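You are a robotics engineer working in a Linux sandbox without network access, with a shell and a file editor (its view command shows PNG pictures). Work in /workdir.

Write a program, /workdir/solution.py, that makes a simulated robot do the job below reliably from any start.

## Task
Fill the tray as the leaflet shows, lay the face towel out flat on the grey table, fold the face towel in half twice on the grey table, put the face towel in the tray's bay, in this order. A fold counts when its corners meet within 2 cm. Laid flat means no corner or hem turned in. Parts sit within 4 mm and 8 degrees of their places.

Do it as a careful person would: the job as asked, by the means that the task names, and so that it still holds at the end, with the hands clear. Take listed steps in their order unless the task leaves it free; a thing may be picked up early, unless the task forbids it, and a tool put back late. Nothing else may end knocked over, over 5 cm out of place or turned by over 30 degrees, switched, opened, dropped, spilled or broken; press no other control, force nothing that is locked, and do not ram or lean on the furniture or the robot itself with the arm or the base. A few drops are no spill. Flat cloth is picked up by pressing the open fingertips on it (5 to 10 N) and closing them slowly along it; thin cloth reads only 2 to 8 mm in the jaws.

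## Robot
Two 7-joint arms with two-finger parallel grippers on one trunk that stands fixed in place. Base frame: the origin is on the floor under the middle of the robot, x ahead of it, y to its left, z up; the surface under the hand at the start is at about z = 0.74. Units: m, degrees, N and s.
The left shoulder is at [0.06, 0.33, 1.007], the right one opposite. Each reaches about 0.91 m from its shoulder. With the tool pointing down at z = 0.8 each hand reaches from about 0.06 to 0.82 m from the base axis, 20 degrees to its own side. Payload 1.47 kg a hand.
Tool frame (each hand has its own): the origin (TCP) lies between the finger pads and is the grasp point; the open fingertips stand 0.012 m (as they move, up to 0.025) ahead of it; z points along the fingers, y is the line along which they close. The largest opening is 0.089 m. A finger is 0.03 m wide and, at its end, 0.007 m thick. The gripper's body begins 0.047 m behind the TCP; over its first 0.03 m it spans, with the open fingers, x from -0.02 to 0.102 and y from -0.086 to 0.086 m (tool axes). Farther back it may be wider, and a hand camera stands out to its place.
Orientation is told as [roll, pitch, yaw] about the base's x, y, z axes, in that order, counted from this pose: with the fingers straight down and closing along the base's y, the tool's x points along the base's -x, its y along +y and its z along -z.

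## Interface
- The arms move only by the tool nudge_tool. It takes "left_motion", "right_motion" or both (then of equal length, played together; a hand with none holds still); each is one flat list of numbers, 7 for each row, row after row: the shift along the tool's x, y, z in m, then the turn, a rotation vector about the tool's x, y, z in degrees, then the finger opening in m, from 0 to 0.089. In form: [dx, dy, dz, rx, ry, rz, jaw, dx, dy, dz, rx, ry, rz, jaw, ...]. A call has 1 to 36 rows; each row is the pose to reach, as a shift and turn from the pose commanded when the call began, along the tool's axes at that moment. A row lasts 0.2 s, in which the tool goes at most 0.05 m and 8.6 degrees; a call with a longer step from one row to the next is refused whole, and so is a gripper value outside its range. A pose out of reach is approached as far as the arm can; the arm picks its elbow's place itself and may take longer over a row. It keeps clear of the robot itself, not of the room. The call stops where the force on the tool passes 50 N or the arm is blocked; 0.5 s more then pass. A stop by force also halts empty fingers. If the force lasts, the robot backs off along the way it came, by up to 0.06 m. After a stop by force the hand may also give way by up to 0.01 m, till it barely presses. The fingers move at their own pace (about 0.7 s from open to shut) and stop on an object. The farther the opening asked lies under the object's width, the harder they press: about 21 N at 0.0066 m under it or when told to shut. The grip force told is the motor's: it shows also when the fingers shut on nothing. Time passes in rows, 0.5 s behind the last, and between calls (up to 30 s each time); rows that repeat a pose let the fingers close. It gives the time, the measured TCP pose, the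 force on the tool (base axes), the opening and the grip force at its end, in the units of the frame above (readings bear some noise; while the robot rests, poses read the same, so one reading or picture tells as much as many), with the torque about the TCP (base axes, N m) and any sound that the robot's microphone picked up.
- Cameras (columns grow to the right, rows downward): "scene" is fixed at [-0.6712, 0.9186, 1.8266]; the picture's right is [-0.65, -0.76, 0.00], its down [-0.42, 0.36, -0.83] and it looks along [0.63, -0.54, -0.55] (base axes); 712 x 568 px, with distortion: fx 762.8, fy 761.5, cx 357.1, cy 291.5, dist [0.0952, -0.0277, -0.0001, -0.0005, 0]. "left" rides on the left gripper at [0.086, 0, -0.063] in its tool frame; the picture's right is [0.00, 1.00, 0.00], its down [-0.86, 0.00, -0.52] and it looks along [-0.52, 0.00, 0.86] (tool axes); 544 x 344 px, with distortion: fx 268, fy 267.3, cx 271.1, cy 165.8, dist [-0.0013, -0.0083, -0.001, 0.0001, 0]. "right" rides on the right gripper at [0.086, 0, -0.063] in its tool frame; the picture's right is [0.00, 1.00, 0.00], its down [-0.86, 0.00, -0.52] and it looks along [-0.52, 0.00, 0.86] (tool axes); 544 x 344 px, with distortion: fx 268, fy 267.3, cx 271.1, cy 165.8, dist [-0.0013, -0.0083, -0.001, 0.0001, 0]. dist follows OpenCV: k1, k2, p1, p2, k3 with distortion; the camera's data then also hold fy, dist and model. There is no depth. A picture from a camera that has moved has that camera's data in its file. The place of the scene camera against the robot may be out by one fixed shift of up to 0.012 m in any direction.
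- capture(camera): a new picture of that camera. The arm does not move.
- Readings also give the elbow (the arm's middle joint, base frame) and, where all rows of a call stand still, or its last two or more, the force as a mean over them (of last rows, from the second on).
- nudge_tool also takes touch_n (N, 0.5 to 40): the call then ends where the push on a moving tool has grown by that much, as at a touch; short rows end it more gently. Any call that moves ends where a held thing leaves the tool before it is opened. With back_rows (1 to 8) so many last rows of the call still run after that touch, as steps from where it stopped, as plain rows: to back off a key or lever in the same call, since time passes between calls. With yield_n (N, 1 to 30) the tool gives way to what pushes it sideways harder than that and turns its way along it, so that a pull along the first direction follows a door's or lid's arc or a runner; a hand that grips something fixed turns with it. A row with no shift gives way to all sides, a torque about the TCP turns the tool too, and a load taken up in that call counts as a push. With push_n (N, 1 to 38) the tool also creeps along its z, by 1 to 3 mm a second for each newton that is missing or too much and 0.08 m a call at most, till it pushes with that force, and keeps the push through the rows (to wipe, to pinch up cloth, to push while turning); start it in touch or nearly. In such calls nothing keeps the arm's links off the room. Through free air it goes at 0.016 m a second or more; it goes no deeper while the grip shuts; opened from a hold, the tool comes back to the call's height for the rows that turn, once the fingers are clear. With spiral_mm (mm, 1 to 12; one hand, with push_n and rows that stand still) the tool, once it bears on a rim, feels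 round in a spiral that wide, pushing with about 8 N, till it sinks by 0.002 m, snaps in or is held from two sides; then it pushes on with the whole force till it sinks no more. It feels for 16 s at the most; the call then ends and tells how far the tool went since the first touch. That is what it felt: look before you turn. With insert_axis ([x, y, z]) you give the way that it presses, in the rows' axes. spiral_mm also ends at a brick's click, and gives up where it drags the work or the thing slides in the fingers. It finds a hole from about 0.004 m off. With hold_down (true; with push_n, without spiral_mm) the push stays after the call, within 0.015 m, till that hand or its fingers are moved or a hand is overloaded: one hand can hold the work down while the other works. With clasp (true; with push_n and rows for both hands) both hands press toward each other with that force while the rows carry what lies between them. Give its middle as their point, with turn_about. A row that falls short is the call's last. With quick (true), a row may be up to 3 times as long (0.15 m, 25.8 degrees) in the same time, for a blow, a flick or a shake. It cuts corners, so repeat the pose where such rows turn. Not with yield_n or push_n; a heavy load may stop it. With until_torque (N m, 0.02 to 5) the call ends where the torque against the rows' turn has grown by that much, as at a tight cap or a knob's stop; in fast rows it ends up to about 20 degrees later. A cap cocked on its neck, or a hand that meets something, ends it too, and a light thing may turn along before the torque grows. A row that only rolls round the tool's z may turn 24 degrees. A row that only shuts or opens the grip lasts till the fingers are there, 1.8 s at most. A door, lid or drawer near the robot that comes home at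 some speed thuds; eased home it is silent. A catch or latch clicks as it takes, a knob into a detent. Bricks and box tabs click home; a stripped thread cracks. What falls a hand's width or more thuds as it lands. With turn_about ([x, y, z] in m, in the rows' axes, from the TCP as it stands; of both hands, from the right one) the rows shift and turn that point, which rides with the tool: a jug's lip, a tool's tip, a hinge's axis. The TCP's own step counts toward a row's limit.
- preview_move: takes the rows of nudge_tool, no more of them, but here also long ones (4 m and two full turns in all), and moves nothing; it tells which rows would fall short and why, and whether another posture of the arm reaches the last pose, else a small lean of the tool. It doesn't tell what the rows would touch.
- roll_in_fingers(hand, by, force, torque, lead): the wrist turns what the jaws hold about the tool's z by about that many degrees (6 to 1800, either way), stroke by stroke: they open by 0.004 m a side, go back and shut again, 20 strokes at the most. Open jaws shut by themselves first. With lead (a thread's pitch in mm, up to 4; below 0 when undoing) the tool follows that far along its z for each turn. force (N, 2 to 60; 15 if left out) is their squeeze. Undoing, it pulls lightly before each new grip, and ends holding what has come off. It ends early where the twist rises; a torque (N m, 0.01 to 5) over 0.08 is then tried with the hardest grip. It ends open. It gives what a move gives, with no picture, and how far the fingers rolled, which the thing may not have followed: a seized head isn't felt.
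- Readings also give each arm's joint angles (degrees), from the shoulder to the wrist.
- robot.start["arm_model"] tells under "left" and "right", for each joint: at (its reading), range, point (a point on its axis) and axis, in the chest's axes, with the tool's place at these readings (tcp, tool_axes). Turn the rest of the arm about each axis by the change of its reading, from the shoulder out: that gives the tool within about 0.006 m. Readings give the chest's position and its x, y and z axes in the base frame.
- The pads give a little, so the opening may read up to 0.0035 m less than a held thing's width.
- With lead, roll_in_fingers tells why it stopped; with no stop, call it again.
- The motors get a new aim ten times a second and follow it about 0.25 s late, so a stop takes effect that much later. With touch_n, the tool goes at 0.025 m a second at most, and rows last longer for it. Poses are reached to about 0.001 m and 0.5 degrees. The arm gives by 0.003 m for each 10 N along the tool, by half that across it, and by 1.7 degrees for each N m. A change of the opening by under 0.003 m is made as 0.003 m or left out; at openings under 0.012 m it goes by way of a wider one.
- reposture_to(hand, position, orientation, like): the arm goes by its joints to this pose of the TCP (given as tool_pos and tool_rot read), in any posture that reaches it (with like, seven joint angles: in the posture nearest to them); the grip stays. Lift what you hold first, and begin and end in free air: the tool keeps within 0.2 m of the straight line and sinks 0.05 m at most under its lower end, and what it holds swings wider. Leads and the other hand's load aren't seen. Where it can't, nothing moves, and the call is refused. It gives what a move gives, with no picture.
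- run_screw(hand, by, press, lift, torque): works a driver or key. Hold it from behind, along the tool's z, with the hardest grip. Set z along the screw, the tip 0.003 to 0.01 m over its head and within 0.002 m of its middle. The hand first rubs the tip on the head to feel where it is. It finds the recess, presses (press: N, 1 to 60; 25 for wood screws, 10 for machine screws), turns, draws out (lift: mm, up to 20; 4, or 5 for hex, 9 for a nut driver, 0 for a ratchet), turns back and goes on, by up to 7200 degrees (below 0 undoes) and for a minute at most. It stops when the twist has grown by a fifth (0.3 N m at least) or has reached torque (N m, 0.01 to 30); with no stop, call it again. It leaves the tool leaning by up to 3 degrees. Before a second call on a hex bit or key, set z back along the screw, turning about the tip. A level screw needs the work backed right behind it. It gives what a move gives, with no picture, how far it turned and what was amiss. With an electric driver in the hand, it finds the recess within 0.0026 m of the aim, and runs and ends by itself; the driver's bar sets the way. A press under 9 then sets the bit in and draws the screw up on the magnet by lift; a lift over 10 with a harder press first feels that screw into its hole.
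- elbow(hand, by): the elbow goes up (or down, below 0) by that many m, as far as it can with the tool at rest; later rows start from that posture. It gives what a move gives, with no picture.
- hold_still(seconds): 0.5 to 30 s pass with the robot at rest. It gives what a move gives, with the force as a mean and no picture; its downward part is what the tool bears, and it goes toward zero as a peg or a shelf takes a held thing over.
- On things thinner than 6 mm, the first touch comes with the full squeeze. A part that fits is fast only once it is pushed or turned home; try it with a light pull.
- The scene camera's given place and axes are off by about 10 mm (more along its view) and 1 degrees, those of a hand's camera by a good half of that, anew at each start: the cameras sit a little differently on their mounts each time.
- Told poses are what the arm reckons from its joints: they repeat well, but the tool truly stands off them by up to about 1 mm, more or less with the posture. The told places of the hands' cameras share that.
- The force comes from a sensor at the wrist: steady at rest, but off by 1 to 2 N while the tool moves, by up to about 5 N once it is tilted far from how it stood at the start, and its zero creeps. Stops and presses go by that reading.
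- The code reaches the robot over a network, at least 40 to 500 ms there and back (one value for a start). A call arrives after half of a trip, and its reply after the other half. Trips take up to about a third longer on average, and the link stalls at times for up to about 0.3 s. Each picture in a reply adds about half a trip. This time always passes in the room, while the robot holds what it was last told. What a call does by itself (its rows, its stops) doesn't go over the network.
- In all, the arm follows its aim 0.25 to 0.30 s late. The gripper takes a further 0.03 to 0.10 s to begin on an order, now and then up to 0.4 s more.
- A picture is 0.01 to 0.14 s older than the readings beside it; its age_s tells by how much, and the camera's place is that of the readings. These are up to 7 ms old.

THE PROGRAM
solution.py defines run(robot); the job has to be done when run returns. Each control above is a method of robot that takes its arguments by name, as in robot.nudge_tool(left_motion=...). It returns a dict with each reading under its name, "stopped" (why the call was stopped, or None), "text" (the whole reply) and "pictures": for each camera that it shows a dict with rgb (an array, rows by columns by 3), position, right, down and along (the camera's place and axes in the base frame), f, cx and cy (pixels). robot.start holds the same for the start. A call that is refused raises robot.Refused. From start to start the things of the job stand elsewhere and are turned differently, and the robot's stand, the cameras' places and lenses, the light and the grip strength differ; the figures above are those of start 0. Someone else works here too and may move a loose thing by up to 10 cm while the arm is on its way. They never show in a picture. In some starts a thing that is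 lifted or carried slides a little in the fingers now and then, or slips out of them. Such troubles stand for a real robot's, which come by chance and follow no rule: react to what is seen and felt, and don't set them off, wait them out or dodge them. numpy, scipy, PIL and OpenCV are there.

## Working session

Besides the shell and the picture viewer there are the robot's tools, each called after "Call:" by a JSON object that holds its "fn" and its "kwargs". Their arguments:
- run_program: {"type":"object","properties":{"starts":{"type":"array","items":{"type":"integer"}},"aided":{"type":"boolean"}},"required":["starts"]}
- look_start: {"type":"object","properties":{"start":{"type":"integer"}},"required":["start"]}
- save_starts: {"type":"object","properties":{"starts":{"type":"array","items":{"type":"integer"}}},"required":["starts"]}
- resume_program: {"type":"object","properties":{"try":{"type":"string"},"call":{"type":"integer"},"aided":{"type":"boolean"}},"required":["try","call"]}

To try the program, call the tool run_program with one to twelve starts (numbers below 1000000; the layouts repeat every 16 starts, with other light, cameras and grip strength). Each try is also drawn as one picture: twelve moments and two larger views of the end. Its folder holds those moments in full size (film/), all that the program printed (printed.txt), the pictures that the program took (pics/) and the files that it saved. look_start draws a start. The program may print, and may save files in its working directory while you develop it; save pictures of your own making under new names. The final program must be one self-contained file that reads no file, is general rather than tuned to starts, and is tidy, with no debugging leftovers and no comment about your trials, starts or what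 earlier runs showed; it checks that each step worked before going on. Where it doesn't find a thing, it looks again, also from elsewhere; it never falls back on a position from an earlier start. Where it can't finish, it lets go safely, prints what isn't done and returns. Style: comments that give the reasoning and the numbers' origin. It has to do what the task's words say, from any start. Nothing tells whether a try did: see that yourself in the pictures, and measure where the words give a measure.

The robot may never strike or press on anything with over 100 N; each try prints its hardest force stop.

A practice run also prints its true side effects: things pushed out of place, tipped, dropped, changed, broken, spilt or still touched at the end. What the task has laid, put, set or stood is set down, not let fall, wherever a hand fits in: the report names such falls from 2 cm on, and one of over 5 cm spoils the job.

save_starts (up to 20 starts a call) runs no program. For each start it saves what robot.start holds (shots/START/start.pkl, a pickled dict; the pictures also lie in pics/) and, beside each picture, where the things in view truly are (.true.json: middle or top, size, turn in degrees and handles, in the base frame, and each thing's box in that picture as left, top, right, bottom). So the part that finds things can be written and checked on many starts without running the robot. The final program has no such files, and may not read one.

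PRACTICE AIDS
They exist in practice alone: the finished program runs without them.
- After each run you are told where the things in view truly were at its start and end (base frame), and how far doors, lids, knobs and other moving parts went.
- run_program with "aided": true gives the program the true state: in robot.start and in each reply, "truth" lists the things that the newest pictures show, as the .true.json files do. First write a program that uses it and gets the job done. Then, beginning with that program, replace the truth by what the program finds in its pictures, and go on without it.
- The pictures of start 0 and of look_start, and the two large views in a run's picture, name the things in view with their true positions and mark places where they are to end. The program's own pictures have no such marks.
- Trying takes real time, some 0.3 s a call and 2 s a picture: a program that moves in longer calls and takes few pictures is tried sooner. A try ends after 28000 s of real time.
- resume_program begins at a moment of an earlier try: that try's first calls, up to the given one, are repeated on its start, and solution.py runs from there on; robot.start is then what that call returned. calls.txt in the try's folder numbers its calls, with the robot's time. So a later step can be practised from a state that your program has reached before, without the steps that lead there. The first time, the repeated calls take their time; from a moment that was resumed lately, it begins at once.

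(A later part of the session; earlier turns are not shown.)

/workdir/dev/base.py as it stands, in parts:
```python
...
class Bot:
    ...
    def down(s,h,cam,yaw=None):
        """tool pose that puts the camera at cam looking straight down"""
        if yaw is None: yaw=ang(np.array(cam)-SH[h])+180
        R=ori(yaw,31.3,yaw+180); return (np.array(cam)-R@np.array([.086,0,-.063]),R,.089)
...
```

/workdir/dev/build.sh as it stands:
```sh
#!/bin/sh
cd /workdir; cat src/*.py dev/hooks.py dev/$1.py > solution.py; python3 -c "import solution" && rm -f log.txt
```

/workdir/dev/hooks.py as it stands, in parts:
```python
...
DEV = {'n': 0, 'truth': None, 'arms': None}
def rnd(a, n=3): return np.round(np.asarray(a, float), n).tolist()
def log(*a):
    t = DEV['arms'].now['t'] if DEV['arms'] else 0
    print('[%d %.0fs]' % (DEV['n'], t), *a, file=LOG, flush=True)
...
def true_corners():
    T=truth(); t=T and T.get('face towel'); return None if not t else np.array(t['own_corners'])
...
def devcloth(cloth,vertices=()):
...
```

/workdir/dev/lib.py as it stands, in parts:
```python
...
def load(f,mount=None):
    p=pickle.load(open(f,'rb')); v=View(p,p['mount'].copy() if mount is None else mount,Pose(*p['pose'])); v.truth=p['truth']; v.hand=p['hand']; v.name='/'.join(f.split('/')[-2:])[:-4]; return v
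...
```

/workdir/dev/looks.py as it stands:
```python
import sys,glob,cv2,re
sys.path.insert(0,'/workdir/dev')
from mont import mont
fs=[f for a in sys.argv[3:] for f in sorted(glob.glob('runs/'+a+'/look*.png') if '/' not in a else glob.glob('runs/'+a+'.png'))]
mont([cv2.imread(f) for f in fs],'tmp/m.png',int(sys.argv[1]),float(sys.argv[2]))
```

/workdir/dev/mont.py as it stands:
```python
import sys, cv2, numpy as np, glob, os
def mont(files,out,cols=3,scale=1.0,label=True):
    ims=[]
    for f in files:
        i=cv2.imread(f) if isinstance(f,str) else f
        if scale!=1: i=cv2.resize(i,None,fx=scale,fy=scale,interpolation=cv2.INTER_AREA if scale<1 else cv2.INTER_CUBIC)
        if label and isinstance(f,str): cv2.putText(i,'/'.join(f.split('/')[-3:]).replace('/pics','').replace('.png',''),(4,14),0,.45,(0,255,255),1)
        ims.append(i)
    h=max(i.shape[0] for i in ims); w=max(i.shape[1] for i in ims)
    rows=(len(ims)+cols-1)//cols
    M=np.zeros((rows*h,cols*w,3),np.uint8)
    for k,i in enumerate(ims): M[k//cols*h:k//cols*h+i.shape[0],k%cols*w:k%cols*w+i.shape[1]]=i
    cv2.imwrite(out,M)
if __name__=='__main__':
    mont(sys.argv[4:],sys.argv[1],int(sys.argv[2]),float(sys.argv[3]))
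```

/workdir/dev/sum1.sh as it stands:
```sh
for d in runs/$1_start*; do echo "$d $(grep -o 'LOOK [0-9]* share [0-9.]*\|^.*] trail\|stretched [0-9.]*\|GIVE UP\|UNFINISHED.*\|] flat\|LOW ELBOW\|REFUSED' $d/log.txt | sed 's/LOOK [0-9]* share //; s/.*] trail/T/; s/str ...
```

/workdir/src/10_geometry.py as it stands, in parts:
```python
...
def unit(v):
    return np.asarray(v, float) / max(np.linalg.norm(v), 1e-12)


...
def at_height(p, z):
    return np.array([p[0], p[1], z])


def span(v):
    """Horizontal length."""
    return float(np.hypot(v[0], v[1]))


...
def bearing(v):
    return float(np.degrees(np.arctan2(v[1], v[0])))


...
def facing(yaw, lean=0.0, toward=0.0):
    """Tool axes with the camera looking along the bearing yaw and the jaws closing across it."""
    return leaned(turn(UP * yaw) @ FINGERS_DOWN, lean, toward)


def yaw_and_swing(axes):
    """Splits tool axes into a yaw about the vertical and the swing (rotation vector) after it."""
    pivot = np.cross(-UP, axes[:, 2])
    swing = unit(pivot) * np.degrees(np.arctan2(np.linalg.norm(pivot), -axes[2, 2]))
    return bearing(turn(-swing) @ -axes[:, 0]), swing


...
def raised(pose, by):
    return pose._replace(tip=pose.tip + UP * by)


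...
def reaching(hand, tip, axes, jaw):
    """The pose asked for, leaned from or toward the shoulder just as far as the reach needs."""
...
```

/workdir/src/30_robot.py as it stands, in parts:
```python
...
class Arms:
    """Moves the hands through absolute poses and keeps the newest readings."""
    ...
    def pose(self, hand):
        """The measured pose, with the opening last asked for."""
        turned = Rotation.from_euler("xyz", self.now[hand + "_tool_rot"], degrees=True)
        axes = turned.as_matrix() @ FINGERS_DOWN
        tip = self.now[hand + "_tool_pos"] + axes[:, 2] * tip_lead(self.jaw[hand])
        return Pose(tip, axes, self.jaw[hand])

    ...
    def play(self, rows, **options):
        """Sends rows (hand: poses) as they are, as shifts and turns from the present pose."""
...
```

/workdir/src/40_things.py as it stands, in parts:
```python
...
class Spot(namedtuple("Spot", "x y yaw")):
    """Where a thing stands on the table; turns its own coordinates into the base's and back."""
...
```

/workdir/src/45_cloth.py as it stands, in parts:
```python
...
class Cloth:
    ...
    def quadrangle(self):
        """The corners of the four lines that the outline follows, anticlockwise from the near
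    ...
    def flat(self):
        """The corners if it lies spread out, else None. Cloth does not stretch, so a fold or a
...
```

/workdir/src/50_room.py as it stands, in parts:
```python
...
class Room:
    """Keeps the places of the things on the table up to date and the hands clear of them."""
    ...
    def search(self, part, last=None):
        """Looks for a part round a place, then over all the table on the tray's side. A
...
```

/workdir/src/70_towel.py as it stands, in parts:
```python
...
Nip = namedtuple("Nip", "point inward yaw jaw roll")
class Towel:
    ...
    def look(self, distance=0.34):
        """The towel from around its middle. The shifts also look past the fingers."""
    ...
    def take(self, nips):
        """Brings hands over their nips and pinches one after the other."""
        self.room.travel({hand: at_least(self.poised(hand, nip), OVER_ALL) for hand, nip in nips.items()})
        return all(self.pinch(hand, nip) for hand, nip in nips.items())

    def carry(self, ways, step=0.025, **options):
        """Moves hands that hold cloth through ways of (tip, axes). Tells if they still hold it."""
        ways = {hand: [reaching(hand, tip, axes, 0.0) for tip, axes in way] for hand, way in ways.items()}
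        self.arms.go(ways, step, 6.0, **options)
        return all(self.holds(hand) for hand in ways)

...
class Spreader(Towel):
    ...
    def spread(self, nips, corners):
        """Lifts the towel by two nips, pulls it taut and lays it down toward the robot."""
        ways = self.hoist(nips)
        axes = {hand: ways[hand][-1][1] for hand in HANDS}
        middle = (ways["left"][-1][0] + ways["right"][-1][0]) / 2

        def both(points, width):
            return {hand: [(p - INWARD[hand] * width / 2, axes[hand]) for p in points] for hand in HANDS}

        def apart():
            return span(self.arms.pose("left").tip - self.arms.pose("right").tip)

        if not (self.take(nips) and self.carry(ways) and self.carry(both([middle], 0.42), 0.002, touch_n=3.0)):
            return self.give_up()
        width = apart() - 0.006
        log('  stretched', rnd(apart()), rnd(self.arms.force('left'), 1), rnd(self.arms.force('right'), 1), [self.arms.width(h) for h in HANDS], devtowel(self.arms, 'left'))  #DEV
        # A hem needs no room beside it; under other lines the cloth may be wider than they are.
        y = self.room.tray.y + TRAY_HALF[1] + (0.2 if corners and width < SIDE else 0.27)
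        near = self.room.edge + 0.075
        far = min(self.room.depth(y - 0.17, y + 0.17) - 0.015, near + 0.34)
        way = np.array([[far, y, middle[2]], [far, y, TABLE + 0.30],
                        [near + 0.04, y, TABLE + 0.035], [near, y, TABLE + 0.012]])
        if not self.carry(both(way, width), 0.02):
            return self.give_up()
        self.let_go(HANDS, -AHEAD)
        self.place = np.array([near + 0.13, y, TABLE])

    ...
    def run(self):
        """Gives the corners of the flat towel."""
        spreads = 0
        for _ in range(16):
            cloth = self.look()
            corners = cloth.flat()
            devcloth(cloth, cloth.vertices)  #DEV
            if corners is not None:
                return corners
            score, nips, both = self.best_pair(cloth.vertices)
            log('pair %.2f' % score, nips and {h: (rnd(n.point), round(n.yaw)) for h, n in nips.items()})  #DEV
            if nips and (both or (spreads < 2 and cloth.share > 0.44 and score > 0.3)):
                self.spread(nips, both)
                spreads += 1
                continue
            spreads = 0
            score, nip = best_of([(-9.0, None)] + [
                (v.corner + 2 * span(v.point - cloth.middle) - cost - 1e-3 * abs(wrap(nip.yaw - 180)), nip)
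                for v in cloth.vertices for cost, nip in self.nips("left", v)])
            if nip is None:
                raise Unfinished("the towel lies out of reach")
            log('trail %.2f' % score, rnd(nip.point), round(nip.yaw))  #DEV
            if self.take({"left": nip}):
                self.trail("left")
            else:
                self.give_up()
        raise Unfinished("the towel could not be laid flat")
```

Call:
{"fn": "run_program", "kwargs": {"starts": [1,2,6,7,9,12,14,15], "aided": true}}

```text
start 1: the program ran to its end; ended at 467 s after 184 calls; force stops 0; side effects: none; picture: runs/017_start1/film.png
truly, at the start (base frame, m): small soap dish middle [0.73, -0.233, 0.751], turned 152.0 degrees; bath foam bottle middle [0.642, -0.333, 0.782], turned -134.0 degrees; lip balm stick middle [0.431, -0.398, 0.771], turned -15.0 degrees; body oil bottle middle [0.346, -0.281, 0.776], turned -133.0 degrees; foot soak jar middle [0.454, -0.317, 0.766], turned -40.0 degrees; round guest soap middle [0.371, -0.397, 0.751], turned 55.0 degrees; face towel middle [0.505, 0.151, 0.761], its own corners [[0.489, 0.205, 0.743], [0.401, 0.146, 0.743], [0.629, 0.029, 0.753], [0.518, 0.242, 0.783]], 31% lying open; grey table top [0.62, 0.109, 0.74], turned 90.0 degrees; tray's bay top [0.411, -0.117, 0.746], turned 90.0 degrees; guest tray middle [0.445, -0.116, 0.751], turned -90.0 degrees; leaflet middle [0.806, 0.139, 0.873], turned -97.0 degrees
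truly, at the end (base frame, m): small soap dish middle [0.73, -0.233, 0.751], turned 152.0 degrees; bath foam bottle middle [0.642, -0.333, 0.782], turned -134.0 degrees; lip balm stick middle [0.431, -0.398, 0.771], turned -15.0 degrees; body oil bottle middle [0.346, -0.281, 0.776], turned -133.0 degrees; foot soak jar middle [0.454, -0.317, 0.766], turned -40.0 degrees; round guest soap middle [0.371, -0.397, 0.751], turned 55.0 degrees; face towel middle [0.453, 0.183, 0.743], its own corners [[0.303, 0.045, 0.745], [0.311, 0.34, 0.743], [0.608, 0.322, 0.75], [0.591, 0.027, 0.743]], 100% lying open; grey table top [0.62, 0.109, 0.74], turned 90.0 degrees; tray's bay top [0.411, -0.117, 0.746], turned 90.0 degrees; guest tray middle [0.445, -0.116, 0.751], turned -90.0 degrees; leaflet middle [0.806, 0.139, 0.873], turned -97.0 degrees

start 2: the program ran to its end; ended at 237 s after 87 calls; force stops 0; side effects: none; picture: runs/017_start2/film.png
truly, at the start (base frame, m): small soap dish middle [0.514, -0.401, 0.751], turned 129.0 degrees; bath foam bottle middle [0.452, -0.537, 0.782], turned -12.0 degrees; lip balm stick middle [0.512, -0.47, 0.771], turned 152.0 degrees; body oil bottle middle [0.387, -0.453, 0.776], turned 102.0 degrees; foot soak jar middle [0.742, -0.279, 0.766], turned -107.0 degrees; round guest soap middle [0.381, -0.379, 0.751], turned -74.0 degrees; face towel middle [0.498, 0.092, 0.761], its own corners [[0.476, 0.124, 0.743], [0.392, 0.055, 0.743], [0.601, -0.023, 0.743], [0.494, 0.173, 0.786]], 35% lying open; grey table top [0.67, 0.009, 0.74], turned 90.0 degrees; tray's bay top [0.461, -0.216, 0.746], turned 90.0 degrees; guest tray middle [0.495, -0.216, 0.751], turned -90.0 degrees; leaflet middle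 [0.803, 0.013, 0.873], turned -96.0 degrees
truly, at the end (base frame, m): small soap dish middle [0.514, -0.401, 0.751], turned 129.0 degrees; bath foam bottle middle [0.452, -0.537, 0.782], turned -12.0 degrees; lip balm stick middle [0.512, -0.47, 0.771], turned 152.0 degrees; body oil bottle middle [0.387, -0.453, 0.776], turned 102.0 degrees; foot soak jar middle [0.742, -0.279, 0.766], turned -107.0 degrees; round guest soap middle [0.381, -0.379, 0.751], turned -74.0 degrees; face towel middle [0.503, 0.098, 0.743], its own corners [[0.359, 0.246, 0.744], [0.352, -0.039, 0.751], [0.642, -0.055, 0.743], [0.653, 0.241, 0.743]], 99% lying open; grey table top [0.67, 0.009, 0.74], turned 90.0 degrees; tray's bay top [0.461, -0.216, 0.746], turned 90.0 degrees; leaflet middle [0.803, 0.013, 0.873], turned -96.0 degrees; guest tray middle [0.495, -0.216, 0.751], turned -90.0 degrees

start 6: the program ran to its end; ended at 267 s after 96 calls; force stops 0; side effects: none; picture: runs/017_start6/film.png
truly, at the start (base frame, m): small soap dish middle [0.75, -0.361, 0.751], turned -162.0 degrees; bath foam bottle middle [0.88, -0.253, 0.782], turned 1.0 degrees; lip balm stick middle [0.53, -0.309, 0.771], turned -5.0 degrees; body oil bottle middle [0.587, -0.323, 0.776], turned -175.0 degrees; foot soak jar middle [0.646, -0.356, 0.766], turned 121.0 degrees; round guest soap middle [0.709, -0.251, 0.751], turned 60.0 degrees; face towel middle [0.633, 0.264, 0.757], its own corners [[0.599, 0.331, 0.743], [0.51, 0.251, 0.743], [0.748, 0.189, 0.743], [0.751, 0.354, 0.745]], 41% lying open; grey table top [0.77, 0.159, 0.74], turned 90.0 degrees; tray's bay top [0.561, -0.066, 0.746], turned 90.0 degrees; guest tray middle [0.595, -0.066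, 0.751], turned -90.0 degrees
truly, at the end (base frame, m): small soap dish middle [0.75, -0.361, 0.751], turned -162.0 degrees; bath foam bottle middle [0.88, -0.253, 0.782], turned 1.0 degrees; lip balm stick middle [0.53, -0.309, 0.771], turned -5.0 degrees; body oil bottle middle [0.587, -0.323, 0.776], turned -175.0 degrees; foot soak jar middle [0.646, -0.356, 0.766], turned 121.0 degrees; round guest soap middle [0.709, -0.251, 0.751], turned 60.0 degrees; face towel middle [0.599, 0.317, 0.743], its own corners [[0.742, 0.173, 0.754], [0.455, 0.173, 0.748], [0.452, 0.46, 0.744], [0.747, 0.467, 0.743]], 100% lying open; grey table top [0.77, 0.159, 0.74], turned 90.0 degrees; tray's bay top [0.561, -0.066, 0.746], turned 90.0 degrees; leaflet middle [0.9, 0.139, 0.873], turned -89.0 degrees; guest tray middle [0.595, -0.066, 0.751], turned -90.0 degrees

start 7: the program ran to its end; ended at 302 s after 113 calls; force stops 0; side effects: none; picture: runs/017_start7/film.png
truly, at the start (base frame, m): small soap dish middle [0.424, -0.503, 0.751], turned -169.0 degrees; bath foam bottle middle [0.48, -0.323, 0.782], turned -130.0 degrees; lip balm stick middle [0.423, -0.39, 0.771], turned -169.0 degrees; body oil bottle middle [0.723, -0.313, 0.776], turned -108.0 degrees; foot soak jar middle [0.69, -0.395, 0.766], turned 2.0 degrees; round guest soap middle [0.596, -0.454, 0.751], turned 25.0 degrees; face towel middle [0.612, 0.215, 0.758], its own corners [[0.515, 0.24, 0.743], [0.516, 0.151, 0.743], [0.772, 0.202, 0.743], [0.574, 0.317, 0.748]], 38% lying open; grey table top [0.72, 0.059, 0.74], turned 90.0 degrees; tray's bay top [0.511, -0.166, 0.746], turned 90.0 degrees; guest tray middle [0.545, -0.166, 0.751], turned -90.0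 degrees
truly, at the end (base frame, m): small soap dish middle [0.424, -0.503, 0.751], turned -169.0 degrees; bath foam bottle middle [0.48, -0.323, 0.782], turned -130.0 degrees; lip balm stick middle [0.423, -0.39, 0.771], turned -169.0 degrees; body oil bottle middle [0.723, -0.313, 0.776], turned -108.0 degrees; foot soak jar middle [0.69, -0.395, 0.766], turned 2.0 degrees; round guest soap middle [0.596, -0.454, 0.751], turned 25.0 degrees; face towel middle [0.55, 0.158, 0.743], its own corners [[0.402, 0.012, 0.743], [0.697, 0.011, 0.751], [0.696, 0.309, 0.743], [0.402, 0.3, 0.752]], 99% lying open; grey table top [0.72, 0.059, 0.74], turned 90.0 degrees; tray's bay top [0.511, -0.166, 0.746], turned 90.0 degrees; guest tray middle [0.545, -0.166, 0.751], turned -90.0 degrees; leaflet middle [0.918, -0.001, 0.873], turned -81.0 degrees

start 9: the program ran to its end; ended at 276 s after 106 calls; force stops 0; side effects: none; picture: runs/017_start9/film.png
truly, at the start (base frame, m): small soap dish middle [0.433, -0.368, 0.751], turned -77.0 degrees; bath foam bottle middle [0.602, -0.513, 0.782], turned -50.0 degrees; lip balm stick middle [0.594, -0.439, 0.771], turned -164.0 degrees; body oil bottle middle [0.72, -0.326, 0.776], turned -107.0 degrees; foot soak jar middle [0.854, -0.282, 0.766], turned 84.0 degrees; round guest soap middle [0.81, -0.409, 0.751], turned -161.0 degrees; face towel middle [0.631, 0.222, 0.758], its own corners [[0.612, 0.272, 0.743], [0.517, 0.215, 0.743], [0.751, 0.135, 0.753], [0.672, 0.331, 0.747]], 38% lying open; grey table top [0.72, 0.059, 0.74], turned 90.0 degrees; tray's bay top [0.511, -0.166, 0.746], turned 90.0 degrees; guest tray middle [0.545, -0.166, 0.751], turned -90.0 degrees
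truly, at the end (base frame, m): small soap dish middle [0.433, -0.368, 0.751], turned -77.0 degrees; bath foam bottle middle [0.602, -0.513, 0.782], turned -50.0 degrees; lip balm stick middle [0.594, -0.439, 0.771], turned -164.0 degrees; body oil bottle middle [0.72, -0.326, 0.776], turned -107.0 degrees; foot soak jar middle [0.854, -0.282, 0.766], turned 84.0 degrees; round guest soap middle [0.81, -0.409, 0.751], turned -161.0 degrees; face towel middle [0.557, 0.138, 0.743], its own corners [[0.696, -0.019, 0.743], [0.711, 0.28, 0.743], [0.415, 0.293, 0.745], [0.401, 0.003, 0.747]], 100% lying open; grey table top [0.72, 0.059, 0.74], turned 90.0 degrees; tray's bay top [0.511, -0.166, 0.746], turned 90.0 degrees; guest tray middle [0.545, -0.166, 0.751], turned -90.0 degrees; leaflet middle [0.888, 0.007, 0.873], turned -73.0 degrees

start 12: the program ran to its end; ended at 204 s after 78 calls; force stops 0; side effects: none; picture: runs/017_start12/film.png
truly, at the start (base frame, m): small soap dish middle [0.449, -0.489, 0.751], turned -14.0 degrees; bath foam bottle middle [0.477, -0.58, 0.782], turned 180.0 degrees; lip balm stick middle [0.389, -0.558, 0.771], turned 37.0 degrees; body oil bottle middle [0.37, -0.476, 0.776], turned 45.0 degrees; foot soak jar middle [0.682, -0.385, 0.766], turned -78.0 degrees; round guest soap middle [0.62, -0.423, 0.751], turned 89.0 degrees; face towel middle [0.507, 0.048, 0.759], its own corners [[0.474, 0.109, 0.743], [0.386, 0.036, 0.743], [0.632, -0.03, 0.743], [0.571, 0.157, 0.745]], 38% lying open; grey table top [0.62, -0.041, 0.74], turned 90.0 degrees; tray's bay top [0.411, -0.267, 0.746], turned 90.0 degrees; guest tray middle [0.445, -0.266, 0.751], turned -90.0 degrees; leaflet middle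 [0.788, -0.074, 0.873], turned -81.0 degrees
truly, at the end (base frame, m): small soap dish middle [0.449, -0.489, 0.751], turned -14.0 degrees; bath foam bottle middle [0.477, -0.58, 0.782], turned 180.0 degrees; lip balm stick middle [0.389, -0.558, 0.771], turned 37.0 degrees; body oil bottle middle [0.37, -0.476, 0.776], turned 45.0 degrees; foot soak jar middle [0.682, -0.385, 0.766], turned -78.0 degrees; round guest soap middle [0.62, -0.423, 0.751], turned 89.0 degrees; face towel middle [0.452, 0.032, 0.743], its own corners [[0.59, -0.127, 0.743], [0.605, 0.168, 0.75], [0.311, 0.192, 0.743], [0.297, -0.099, 0.75]], 100% lying open; grey table top [0.62, -0.041, 0.74], turned 90.0 degrees; tray's bay top [0.411, -0.267, 0.746], turned 90.0 degrees; guest tray middle [0.445, -0.266, 0.751], turned -90.0 degrees; leaflet middle [0.788, -0.074, 0.873], turned -81.0 degrees

start 14: the program ran to its end; ended at 207 s after 83 calls; force stops 0; side effects: none; picture: runs/017_start14/film.png
truly, at the start (base frame, m): small soap dish middle [0.513, -0.412, 0.751], turned 6.0 degrees; bath foam bottle middle [0.419, -0.378, 0.782], turned -71.0 degrees; lip balm stick middle [0.78, -0.339, 0.771], turned -55.0 degrees; body oil bottle middle [0.438, -0.324, 0.776], turned 159.0 degrees; foot soak jar middle [0.412, -0.434, 0.766], turned -180.0 degrees; round guest soap middle [0.663, -0.281, 0.751], turned 115.0 degrees; face towel middle [0.491, 0.204, 0.76], its own corners [[0.464, 0.231, 0.743], [0.383, 0.168, 0.743], [0.622, 0.105, 0.743], [0.488, 0.297, 0.754]], 42% lying open; grey table top [0.62, 0.059, 0.74], turned 90.0 degrees; tray's bay top [0.411, -0.167, 0.746], turned 90.0 degrees; guest tray middle [0.445, -0.166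, 0.751], turned -90.0 degrees; leaflet middle [0.75, 0.045, 0.873], turned -92.0 degrees
truly, at the end (base frame, m): small soap dish middle [0.513, -0.412, 0.751], turned 6.0 degrees; bath foam bottle middle [0.419, -0.378, 0.782], turned -71.0 degrees; lip balm stick middle [0.78, -0.339, 0.771], turned -55.0 degrees; body oil bottle middle [0.438, -0.324, 0.776], turned 159.0 degrees; foot soak jar middle [0.412, -0.434, 0.766], turned -180.0 degrees; round guest soap middle [0.663, -0.281, 0.751], turned 115.0 degrees; face towel middle [0.455, 0.154, 0.743], its own corners [[0.599, 0.305, 0.745], [0.603, 0.008, 0.751], [0.309, 0.007, 0.743], [0.305, 0.298, 0.743]], 100% lying open; grey table top [0.62, 0.059, 0.74], turned 90.0 degrees; tray's bay top [0.411, -0.167, 0.746], turned 90.0 degrees; leaflet middle [0.75, 0.045, 0.873], turned -92.0 degrees; guest tray middle [0.445, -0.166, 0.751], turned -90.0 degrees

start 15: the program ran to its end; ended at 144 s after 65 calls; force stops 0; side effects: none; picture: runs/017_start15/film.png
truly, at the start (base frame, m): small soap dish middle [0.478, -0.232, 0.751], turned -169.0 degrees; bath foam bottle middle [0.737, -0.329, 0.782], turned 107.0 degrees; lip balm stick middle [0.7, -0.274, 0.771], turned -161.0 degrees; body oil bottle middle [0.734, -0.127, 0.776], turned 38.0 degrees; foot soak jar middle [0.697, -0.428, 0.766], turned -167.0 degrees; round guest soap middle [0.54, -0.308, 0.751], turned -91.0 degrees; face towel middle [0.601, 0.304, 0.758], its own corners [[0.56, 0.377, 0.743], [0.485, 0.288, 0.743], [0.735, 0.198, 0.743], [0.623, 0.429, 0.744]], 42% lying open; grey table top [0.72, 0.159, 0.74], turned 90.0 degrees; tray's bay top [0.511, -0.066, 0.746], turned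 90.0 degrees; guest tray middle [0.545, -0.066, 0.751], turned -90.0 degrees; ball roller middle [0.52, -1.005, 0.758], turned -90.0 degrees
truly, at the end (base frame, m): small soap dish middle [0.478, -0.232, 0.751], turned -169.0 degrees; bath foam bottle middle [0.737, -0.329, 0.782], turned 107.0 degrees; lip balm stick middle [0.7, -0.274, 0.771], turned -161.0 degrees; body oil bottle middle [0.734, -0.127, 0.776], turned 38.0 degrees; foot soak jar middle [0.697, -0.428, 0.766], turned -167.0 degrees; round guest soap middle [0.54, -0.308, 0.751], turned -91.0 degrees; face towel middle [0.551, 0.242, 0.743], its own corners [[0.699, 0.39, 0.743], [0.694, 0.092, 0.744], [0.405, 0.099, 0.747], [0.405, 0.387, 0.747]], 100% lying open; grey table top [0.72, 0.159, 0.74], turned 90.0 degrees; tray's bay top [0.511, -0.066, 0.746], turned 90.0 degrees; guest tray middle [0.545, -0.066, 0.751], turned -90.0 degrees; leaflet middle [0.914, 0.1, 0.873], turned -100.0 degrees
```

```bash
cd /workdir; sh dev/sum1.sh 017; grep -h "TEXT\|STOP\|ELBOW" runs/017_start*/log.txt | cut -c1-170 | head -20; python3 dev/looks.py 9 0.52 017_start1 017_start2 017_start6 017_start7 017_start9 017_start12 017_start14 017_start15
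```

```text
runs/017_start1 0.29 T 0.33 T 0.31 T 0.38 T 0.45 S0.419 0.69 S0.267 1.00 T 0.60 S0.27 0.99 S0.292 1.01 ] flat  [184 466s
runs/017_start12 0.37 T 0.64 S0.279 1.00 S0.292 1.00 ] flat  [78 204s
runs/017_start14 0.41 T 0.53 S0.347 0.86 S0.279 1.00 ] flat  [83 207s
runs/017_start15 0.40 T 0.57 S0.269 1.00 ] flat  [65 144s
runs/017_start2 0.34 T 0.54 S0.349 0.72 S0.28 0.99 ] flat  [87 236s
runs/017_start6 0.41 T 0.45 T 0.44 S0.419 0.48 S0.254 1.01 ] flat  [96 267s
runs/017_start7 0.37 T 0.33 T 0.43 T 0.55 S0.331 0.95 S0.283 1.00 ] flat  [113 301s
runs/017_start9 0.37 T 0.47 S0.413 0.55 S0.277 0.92 S0.288 1.00 ] flat  [106 276s
[66 178s] TEXT right hand out of reach, approached as far as the arm can: row 23 (row 23: joint 1 at its end (1 is at the shoulder); short by 0.013 m and 2.0 degrees) [17
[68 181s] TEXT right hand out of reach, approached as far as the arm can: row 2 (row 2: joint 1 at its end (1 is at the shoulder); short by 0.021 m and 3.0 degrees) [175.
```

View /workdir/tmp/m.png

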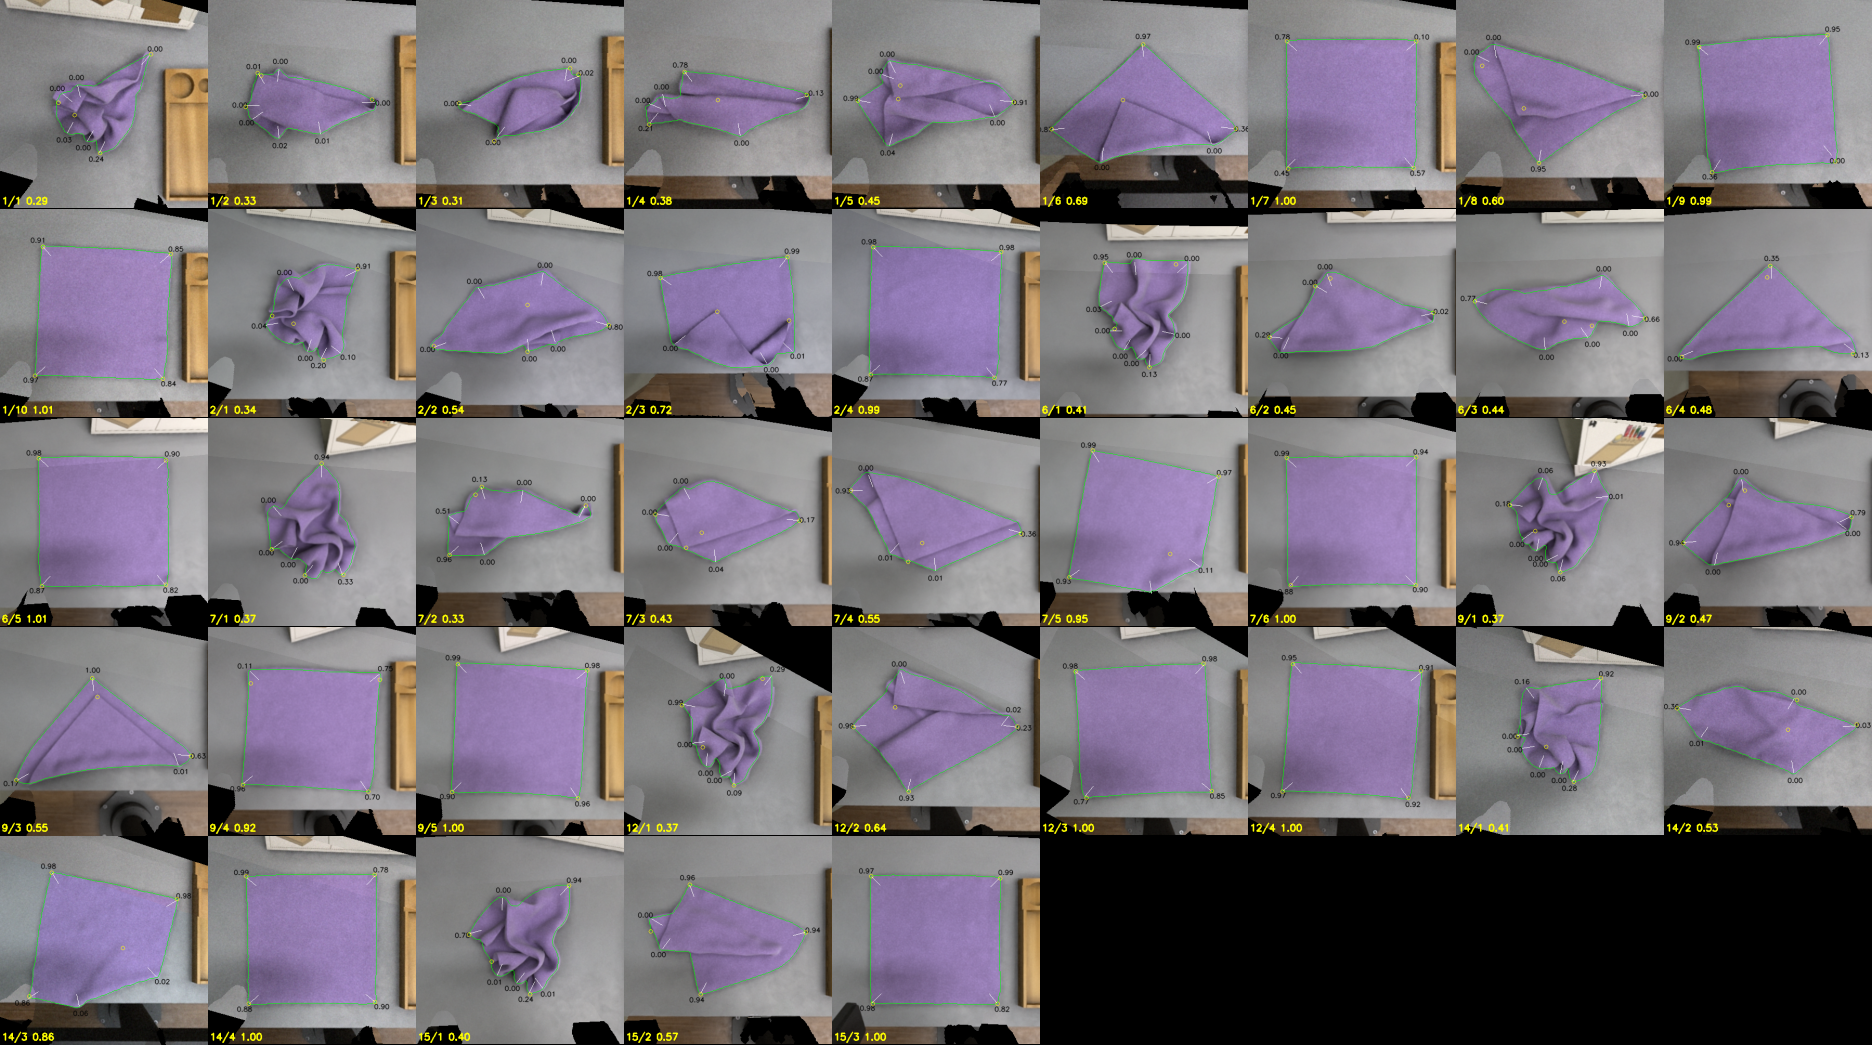

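```bash
cd /workdir; python3 - <<'E'
def sub(f,a,b):
    s=open(f).read(); assert s.count(a)==1,(f,a,s.count(a)); open(f,'w').write(s.replace(a,b))
f='src/70_towel.py'
sub(f,"if nips and (both or (spreads < 2 and cloth.share > 0.44 and score > 0.3)):","if nips and (both or cloth.share > 0.9 or spreads < 2):")
sub(f,"        spreads = 0\n        for _ in range(16):","        spreads = 2                           # a heap is drawn out first\n        for _ in range(16):")
sub(f,"near = self.room.edge + 0.075","near = self.room.edge + (0.075 if corners else 0.11)")
open('dev/hooks.py','a').write('''
def restore(robot,folder):
    import glob,ast
    a=Arms(robot); DEV['truth']=robot.start.get('truth'); DEV['arms']=a; room=Room(a)
    for h in HANDS: a.mount[h][:]=pickle.load(open(sorted(glob.glob('/workdir/runs/%s/p*_%s.pkl'%(folder,h)))[-1],'rb'))['mount']
    m=re.search(r'tray (\\[.*?\\]) edge (\\S+) leaflet (\\[.*?\\])',open('/workdir/runs/%s/log.txt'%folder).read())
    room.tray=Spot(*ast.literal_eval(m[1])); room.edge=float(m[2]); room.leaflet=Spot(*ast.literal_eval(m[3]))
    return a,room
def counter():
    f='/workdir/tmp/counter'; n=int(open(f).read()); open(f,'w').write(str(n+1)); return n
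P={}
def name_corners(flat):
    C=true_corners()
    if C is not None: DEV['order']=[int(np.argmin([span(c-f) for c in C])) for f in flat]; DEV['flat']=C[DEV['order']]
def layers(tag,n=2):
    C=true_corners()
    if C is None or 'order' not in DEV: return
    nr,fr,fl,nl=C[DEV['order']]; mm=lambda v:[int(round(x*1e3)) for x in v]
    if n==1: log(tag,'R',mm(nr-fr),'L',mm(nl-fl),'slid',mm(fr-DEV['flat'][1])[:2],mm(fl-DEV['flat'][2])[:2])
    else:
        S=[fl,nl,nr,fr]; log(tag,'L2',mm(nl-fl),'L3',mm(nr-fl),'L4',mm(fr-fl),'max %d'%(1e3*max(span(p-q) for p in S for q in S)),'3d %d'%(1e3*max(np.linalg.norm(p-q) for p in S for q in S)),'slid',mm(fl-DEV['flat'][2])[:2])
''')
E
cat > src/80_fold.py <<'E'


class Folder(Towel):
    """Folds the flat towel's near half over its far half, then the right half over the left."""

    def arc(self, hand, end, height):
        """The way (tip, axes) over to an end. It stays well inside the circle round the crease,
        so the half that lies is never pulled."""
        here, way = self.arms.pose(hand), []
        for f in np.linspace(0, 1, 11)[1:]:
            tip = here.tip + (end - here.tip) * (1 - np.cos(np.pi * f)) / 2
            rise = height * np.sin(np.pi * f) ** 0.8 + (end[2] - here.tip[2]) * f
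            way.append((at_height(tip, here.tip[2] + rise), facing(yaw_and_swing(here.axes)[0])))
        return way

    def press_off(self, hands, ahead, jaw):
        """Sets held edges down. The trailing finger pins the cloth while the leading one opens
        away from it, so the edge falls forward and the fold cannot spring on."""
        for hand in hands:
            here = self.arms.pose(hand)
            self.arms.go({hand: raised(here, -0.035)}, step=0.004, touch_n=P.get('press', 3.0))
            log('  pressed', hand, rnd(self.arms.pose(hand).tip, 4), self.arms.width(hand))  #DEV
        rows = {}
        for hand in hands:
            here, width = self.arms.pose(hand), self.arms.width(hand)
            rows[hand] = [Pose(here.tip + ahead * (j - width) / 2, here.axes, j)
                          for j in np.r_[np.linspace(width, jaw, 6)[1:], jaw]]
            self.arms.shut[hand] = False
        self.arms.play(rows)
        self.arms.go({hand: [reaching(hand, *raised(rows[hand][-1], h)) for h in (0.02, 0.1)] for hand in hands}, step=0.015)

    def first(self, flat):
        near_right, far_right, far_left, near_left = flat
        ahead, leftward = unit(far_left + far_right - near_left - near_right), unit(far_left - far_right)
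        nips, ends = {}, {}
        for hand, near, far, side in (("left", near_left, far_left, -1), ("right", near_right, far_right, 1)):
            nips[hand] = Nip(near + ahead * 0.022 + leftward * side * 0.018, ahead, bearing(ahead) - 90 * side, 0.04, 6.0)
            ends[hand] = far - ahead * P.get('short1', 0.022) + leftward * (side * 0.018 + P.get('shift', 0.0)) + UP * 0.022
        if not self.take(nips):
            return False
        if not self.carry({hand: self.arc(hand, ends[hand], 0.085) for hand in HANDS}, 0.02):
            return False
        layers('  end1', 1)  #DEV
        self.press_off(HANDS, ahead, 0.05)
        self.place = flat.mean(0) + ahead * SIDE / 4
        return True

    def second(self, half):
        near_right, far_right, far_left, near_left = half
        leftward = unit(far_left - far_right)
        ahead, depth = np.cross(leftward, UP), P.get('depth2', 0.028)
        start = far_right - ahead * P.get('ex', 0.05)
        nip = Nip(start + leftward * depth + UP * LAYER, leftward, bearing(ahead) + 180, depth + 0.025, 10.0)
        if not self.take({"left": nip}):
            return False
        end = start + leftward * (SIDE - depth - P.get('short2', 0.0)) + ahead * P.get('skew2', 0.0) + UP * 0.035
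        if not self.carry({"left": self.arc("left", end, P.get('arc2', 0.09))}, 0.02):
            return False
        layers('  end2')  #DEV
        self.press_off(["left"], leftward, 0.05)
        self.place = half.mean(0) + leftward * SIDE / 4
        return True
E
cat > dev/g1.py <<'E'
def run(robot):
    a,room=restore(robot,'017_start15'); n=counter()
    P.update([dict(shift=0),dict(shift=.010),dict(shift=.010,ex=.025),dict(shift=.016,ex=.074)][n]); log(P)
    F=Folder(room); c=F.look(); flat=c.quadrangle()[0]; name_corners(flat)
    log(F.first(flat)); c=F.look(.26); devcloth(c); layers('FOLD1',1); half,stray=c.quadrangle(); log(rnd(half),stray)
    log(F.second(half)); c=F.look(.22); devcloth(c); layers('FOLD2')
E
sh dev/build.sh g1; echo 0 > tmp/counter
```

```text
(no output)
```

Call:
{"fn": "resume_program", "kwargs": {"try": "017_start15", "call": 65, "aided": true}}

```text
start 15: the program ran to its end; ended at 213 s after 38 calls; force stops 0; side effects: none; picture: runs/018_start15/film.png
truly, at the start (base frame, m): small soap dish middle [0.478, -0.232, 0.751], turned -169.0 degrees; bath foam bottle middle [0.737, -0.329, 0.782], turned 107.0 degrees; lip balm stick middle [0.7, -0.274, 0.771], turned -161.0 degrees; body oil bottle middle [0.734, -0.127, 0.776], turned 38.0 degrees; foot soak jar middle [0.697, -0.428, 0.766], turned -167.0 degrees; round guest soap middle [0.54, -0.308, 0.751], turned -91.0 degrees; face towel middle [0.601, 0.304, 0.758], its own corners [[0.56, 0.377, 0.743], [0.485, 0.288, 0.743], [0.735, 0.198, 0.743], [0.623, 0.429, 0.744]], 42% lying open; grey table top [0.72, 0.159, 0.74], turned 90.0 degrees; tray's bay top [0.511, -0.066, 0.746], turned 90.0 degrees; guest tray middle [0.545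, -0.066, 0.751], turned -90.0 degrees; ball roller middle [0.52, -1.005, 0.758], turned -90.0 degrees
truly, at the end (base frame, m): small soap dish middle [0.478, -0.232, 0.751], turned -169.0 degrees; bath foam bottle middle [0.737, -0.329, 0.782], turned 107.0 degrees; lip balm stick middle [0.7, -0.274, 0.771], turned -161.0 degrees; body oil bottle middle [0.734, -0.127, 0.776], turned 38.0 degrees; foot soak jar middle [0.697, -0.428, 0.766], turned -167.0 degrees; round guest soap middle [0.54, -0.308, 0.751], turned -91.0 degrees; face towel middle [0.625, 0.332, 0.752], its own corners [[0.694, 0.394, 0.743], [0.695, 0.402, 0.764], [0.686, 0.423, 0.746], [0.696, 0.393, 0.753]], 28% lying open; grey table top [0.72, 0.159, 0.74], turned 90.0 degrees; tray's bay top [0.511, -0.066, 0.746], turned 90.0 degrees; leaflet middle [0.914, 0.1, 0.873], turned -100.0 degrees; guest tray middle [0.545, -0.066, 0.751], turned -90.0 degrees
```

Call:
{"fn": "resume_program", "kwargs": {"try": "017_start15", "call": 65, "aided": true}}

```text
start 15: the program ran to its end; ended at 217 s after 38 calls; force stops 0; side effects: none; picture: runs/019_start15/film.png
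truly, at the start (base frame, m): small soap dish middle [0.478, -0.232, 0.751], turned -169.0 degrees; bath foam bottle middle [0.737, -0.329, 0.782], turned 107.0 degrees; lip balm stick middle [0.7, -0.274, 0.771], turned -161.0 degrees; body oil bottle middle [0.734, -0.127, 0.776], turned 38.0 degrees; foot soak jar middle [0.697, -0.428, 0.766], turned -167.0 degrees; round guest soap middle [0.54, -0.308, 0.751], turned -91.0 degrees; face towel middle [0.601, 0.304, 0.758], its own corners [[0.56, 0.377, 0.743], [0.485, 0.288, 0.743], [0.735, 0.198, 0.743], [0.623, 0.429, 0.744]], 42% lying open; grey table top [0.72, 0.159, 0.74], turned 90.0 degrees; tray's bay top [0.511, -0.066, 0.746], turned 90.0 degrees; guest tray middle [0.545, -0.066, 0.751], turned -90.0 degrees; ball roller middle [0.52, -1.005, 0.758], turned -90.0 degrees
truly, at the end (base frame, m): small soap dish middle [0.478, -0.232, 0.751], turned -169.0 degrees; bath foam bottle middle [0.737, -0.329, 0.782], turned 107.0 degrees; lip balm stick middle [0.7, -0.274, 0.771], turned -161.0 degrees; body oil bottle middle [0.734, -0.127, 0.776], turned 38.0 degrees; foot soak jar middle [0.697, -0.428, 0.766], turned -167.0 degrees; round guest soap middle [0.54, -0.308, 0.751], turned -91.0 degrees; face towel middle [0.629, 0.322, 0.752], its own corners [[0.697, 0.389, 0.743], [0.67, 0.391, 0.771], [0.692, 0.404, 0.756], [0.696, 0.398, 0.751]], 27% lying open; grey table top [0.72, 0.159, 0.74], turned 90.0 degrees; tray's bay top [0.511, -0.066, 0.746], turned 90.0 degrees; leaflet middle [0.914, 0.1, 0.873], turned -100.0 degrees; guest tray middle [0.545, -0.066, 0.751], turned -90.0 degrees
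```

Call:
{"fn": "resume_program", "kwargs": {"try": "017_start15", "call": 65, "aided": true}}

```text
start 15: the program ran to its end; ended at 221 s after 38 calls; force stops 0; side effects: none; picture: runs/020_start15/film.png
truly, at the start (base frame, m): small soap dish middle [0.478, -0.232, 0.751], turned -169.0 degrees; bath foam bottle middle [0.737, -0.329, 0.782], turned 107.0 degrees; lip balm stick middle [0.7, -0.274, 0.771], turned -161.0 degrees; body oil bottle middle [0.734, -0.127, 0.776], turned 38.0 degrees; foot soak jar middle [0.697, -0.428, 0.766], turned -167.0 degrees; round guest soap middle [0.54, -0.308, 0.751], turned -91.0 degrees; face towel middle [0.601, 0.304, 0.758], its own corners [[0.56, 0.377, 0.743], [0.485, 0.288, 0.743], [0.735, 0.198, 0.743], [0.623, 0.429, 0.744]], 42% lying open; grey table top [0.72, 0.159, 0.74], turned 90.0 degrees; tray's bay top [0.511, -0.066, 0.746], turned 90.0 degrees; guest tray middle [0.545, -0.066, 0.751], turned -90.0 degrees; ball roller middle [0.52, -1.005, 0.758], turned -90.0 degrees
truly, at the end (base frame, m): small soap dish middle [0.478, -0.232, 0.751], turned -169.0 degrees; bath foam bottle middle [0.737, -0.329, 0.782], turned 107.0 degrees; lip balm stick middle [0.7, -0.274, 0.771], turned -161.0 degrees; body oil bottle middle [0.734, -0.127, 0.776], turned 38.0 degrees; foot soak jar middle [0.697, -0.428, 0.766], turned -167.0 degrees; round guest soap middle [0.54, -0.308, 0.751], turned -91.0 degrees; face towel middle [0.635, 0.321, 0.755], its own corners [[0.698, 0.39, 0.743], [0.673, 0.388, 0.779], [0.688, 0.412, 0.761], [0.697, 0.4, 0.757]], 26% lying open; grey table top [0.72, 0.159, 0.74], turned 90.0 degrees; tray's bay top [0.511, -0.066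, 0.746], turned 90.0 degrees; leaflet middle [0.914, 0.1, 0.873], turned -100.0 degrees; guest tray middle [0.545, -0.066, 0.751], turned -90.0 degrees
```

Call:
{"fn": "resume_program", "kwargs": {"try": "017_start15", "call": 65, "aided": true}}

```text
start 15: the program ran to its end; ended at 220 s after 38 calls; force stops 0; side effects: none; picture: runs/021_start15/film.png
truly, at the start (base frame, m): small soap dish middle [0.478, -0.232, 0.751], turned -169.0 degrees; bath foam bottle middle [0.737, -0.329, 0.782], turned 107.0 degrees; lip balm stick middle [0.7, -0.274, 0.771], turned -161.0 degrees; body oil bottle middle [0.734, -0.127, 0.776], turned 38.0 degrees; foot soak jar middle [0.697, -0.428, 0.766], turned -167.0 degrees; round guest soap middle [0.54, -0.308, 0.751], turned -91.0 degrees; face towel middle [0.601, 0.304, 0.758], its own corners [[0.56, 0.377, 0.743], [0.485, 0.288, 0.743], [0.735, 0.198, 0.743], [0.623, 0.429, 0.744]], 42% lying open; grey table top [0.72, 0.159, 0.74], turned 90.0 degrees; tray's bay top [0.511, -0.066, 0.746], turned 90.0 degrees; guest tray middle [0.545, -0.066, 0.751], turned -90.0 degrees; ball roller middle [0.52, -1.005, 0.758], turned -90.0 degrees
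truly, at the end (base frame, m): small soap dish middle [0.478, -0.232, 0.751], turned -169.0 degrees; bath foam bottle middle [0.737, -0.329, 0.782], turned 107.0 degrees; lip balm stick middle [0.7, -0.274, 0.771], turned -161.0 degrees; body oil bottle middle [0.734, -0.127, 0.776], turned 38.0 degrees; foot soak jar middle [0.697, -0.428, 0.766], turned -167.0 degrees; round guest soap middle [0.54, -0.308, 0.751], turned -91.0 degrees; face towel middle [0.623, 0.333, 0.753], its own corners [[0.693, 0.392, 0.743], [0.657, 0.411, 0.761], [0.686, 0.423, 0.754], [0.694, 0.409, 0.748]], 28% lying open; grey table top [0.72, 0.159, 0.74], turned 90.0 degrees; tray's bay top [0.511, -0.066, 0.746], turned 90.0 degrees; leaflet middle [0.914, 0.1, 0.873], turned -100.0 degrees; guest tray middle [0.545, -0.066, 0.751], turned -90.0 degrees
```

```bash
cd /workdir; for r in 018 019 020 021; do grep -v "LOOK\|True" runs/${r}_start15/log.txt | cut -d']' -f2- | cut -c1-170; done; python3 dev/looks.py 4 1.1 018_start15 019_start15 020_start15 021_start15
```

```text
 {'shift': 0}
   pinch left touch 0.0030 end 0.0028 w 0.0036 corner3 [-1.0, 9.0, 3.0]
   pinch right touch 0.0028 end 0.0028 w 0.0036 corner2 [-0.0, -12.0, 12.0]
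   end1 R [-18, 3, 27] L [-19, -7, 24] slid [0, 0] [0, 0]
   pressed left [0.6811, 0.3734, 0.7483] 0.0031
   pressed right [0.6771, 0.1088, 0.7484] 0.0036
 FOLD1 R [7, 6, 5] L [-1, -2, 14] slid [-6, 0] [-5, 0]
 [[0.546, 0.088, 0.743], [0.697, 0.095, 0.743], [0.698, 0.397, 0.743], [0.549, 0.399, 0.743]] 0.0038573635637479207
   pinch left touch 0.0056 end 0.0060 w 0.0068 corner1 [36.0, -11.0, 13.0]
   end2 L2 [-1, -3, 14] L3 [-7, -5, 50] L4 [-13, -28, 47] max 30 3d 56 slid [-4, -2]
   pressed left [0.6464, 0.3646, 0.7651] 0.006
 FOLD2 L2 [2, -1, 10] L3 [-8, 29, 3] L4 [1, 8, 21] max 31 3d 32 slid [-5, 4]
 {'shift': 0.01}
   pinch left touch 0.0033 end 0.0028 w 0.0036 corner3 [-1.0, 8.0, 5.0]
   pinch right touch 0.0024 end 0.0027 w 0.0031 corner2 [-1.0, -12.0, 11.0]
   end1 R [-19, 14, 26] L [-18, 2, 26] slid [1, 0] [0, 1]
   pressed left [0.681, 0.3837, 0.7478] 0.0031
   pressed right [0.677, 0.1205, 0.7504] 0.0029
 FOLD1 R [19, 16, 0] L [-2, 8, 11] slid [5, 4] [-3, 1]
 [[0.569, 0.088, 0.743], [0.722, 0.099, 0.743], [0.696, 0.407, 0.743], [0.548, 0.397, 0.743]] 0.012379140707698095
   pinch left touch 0.0056 end 0.0061 w 0.0081 corner1 [21.0, -3.0, -1.0]
   end2 L2 [-2, 8, 11] L3 [-8, -3, 44] L4 [-28, -26, 28] max 42 3d 47 slid [-2, -1]
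   pressed left [0.6489, 0.3647, 0.7616] 0.0065
 FOLD2 L2 [-1, 9, 8] L3 [-5, 15, 13] L4 [-27, 2, 28] max 27 3d 38 slid [-2, -1]
 {'shift': 0.01, 'ex': 0.025}
   pinch left touch 0.0030 end 0.0031 w 0.0044 corner3 [-1.0, 10.0, -0.0]
   pinch right touch 0.0026 end 0.0030 w 0.0039 corner2 [-1.0, -9.0, 13.0]
   end1 R [-16, 15, 29] L [-23, 3, 22] slid [-2, 0] [4, 0]
   pressed left [0.681, 0.3835, 0.748] 0.0044
   pressed right [0.677, 0.119, 0.7501] 0.0036
 FOLD1 R [23, 18, 0] L [-1, 9, 14] slid [0, 3] [-2, 1]
 [[0.565, 0.09, 0.743], [0.722, 0.101, 0.743], [0.699, 0.409, 0.743], [0.554, 0.402, 0.743]] 0.013008694299888416
   pinch left touch 0.0065 end 0.0057 w 0.0091 corner1 [-12.0, -2.0, -2.0]
   end2 L2 [-1, 10, 14] L3 [-2, -19, 40] L4 [-36, -22, 30] max 47 3d 51 slid [1, -2]
   pressed left [0.6761, 0.3674, 0.7569] 0.0091
 FOLD2 L2 [-1, 10, 14] L3 [-10, 22, 18] L4 [-25, -2, 36] max 28 3d 43 slid [-1, 0]
 {'shift': 0.016, 'ex': 0.074}
   pinch left touch 0.0031 end 0.0030 w 0.0036 corner3 [-1.0, 9.0, 4.0]
   pinch right touch 0.0027 end 0.0028 w 0.0052 corner2 [0.0, -13.0, 12.0]
   end1 R [-17, 17, 28] L [-19, 9, 26] slid [0, 0] [0, 0]
   pressed left [0.6814, 0.3898, 0.7474] 0.0031
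   pressed right [0.6784, 0.1241, 0.7504] 0.0047
 FOLD1 R [39, 25, 0] L [0, 16, 10] slid [7, 6] [-4, 0]
 [[0.579, 0.084, 0.743], [0.744, 0.113, 0.743], [0.695, 0.413, 0.743], [0.552, 0.4, 0.743]] 0.00976836628484883
   pinch left touch 0.0058 end 0.0057 w 0.0075 corner1 [26.0, -3.0, 13.0]
   end2 L2 [-1, 16, 10] L3 [-6, 15, 40] L4 [-42, -20, 45] max 54 3d 64 slid [-4, 0]
   pressed left [0.6266, 0.3686, 0.7637] 0.0073
 FOLD2 L2 [1, 17, 5] L3 [-7, 31, 11] L4 [-36, 19, 18] max 40 3d 44 slid [-6, 2]
```

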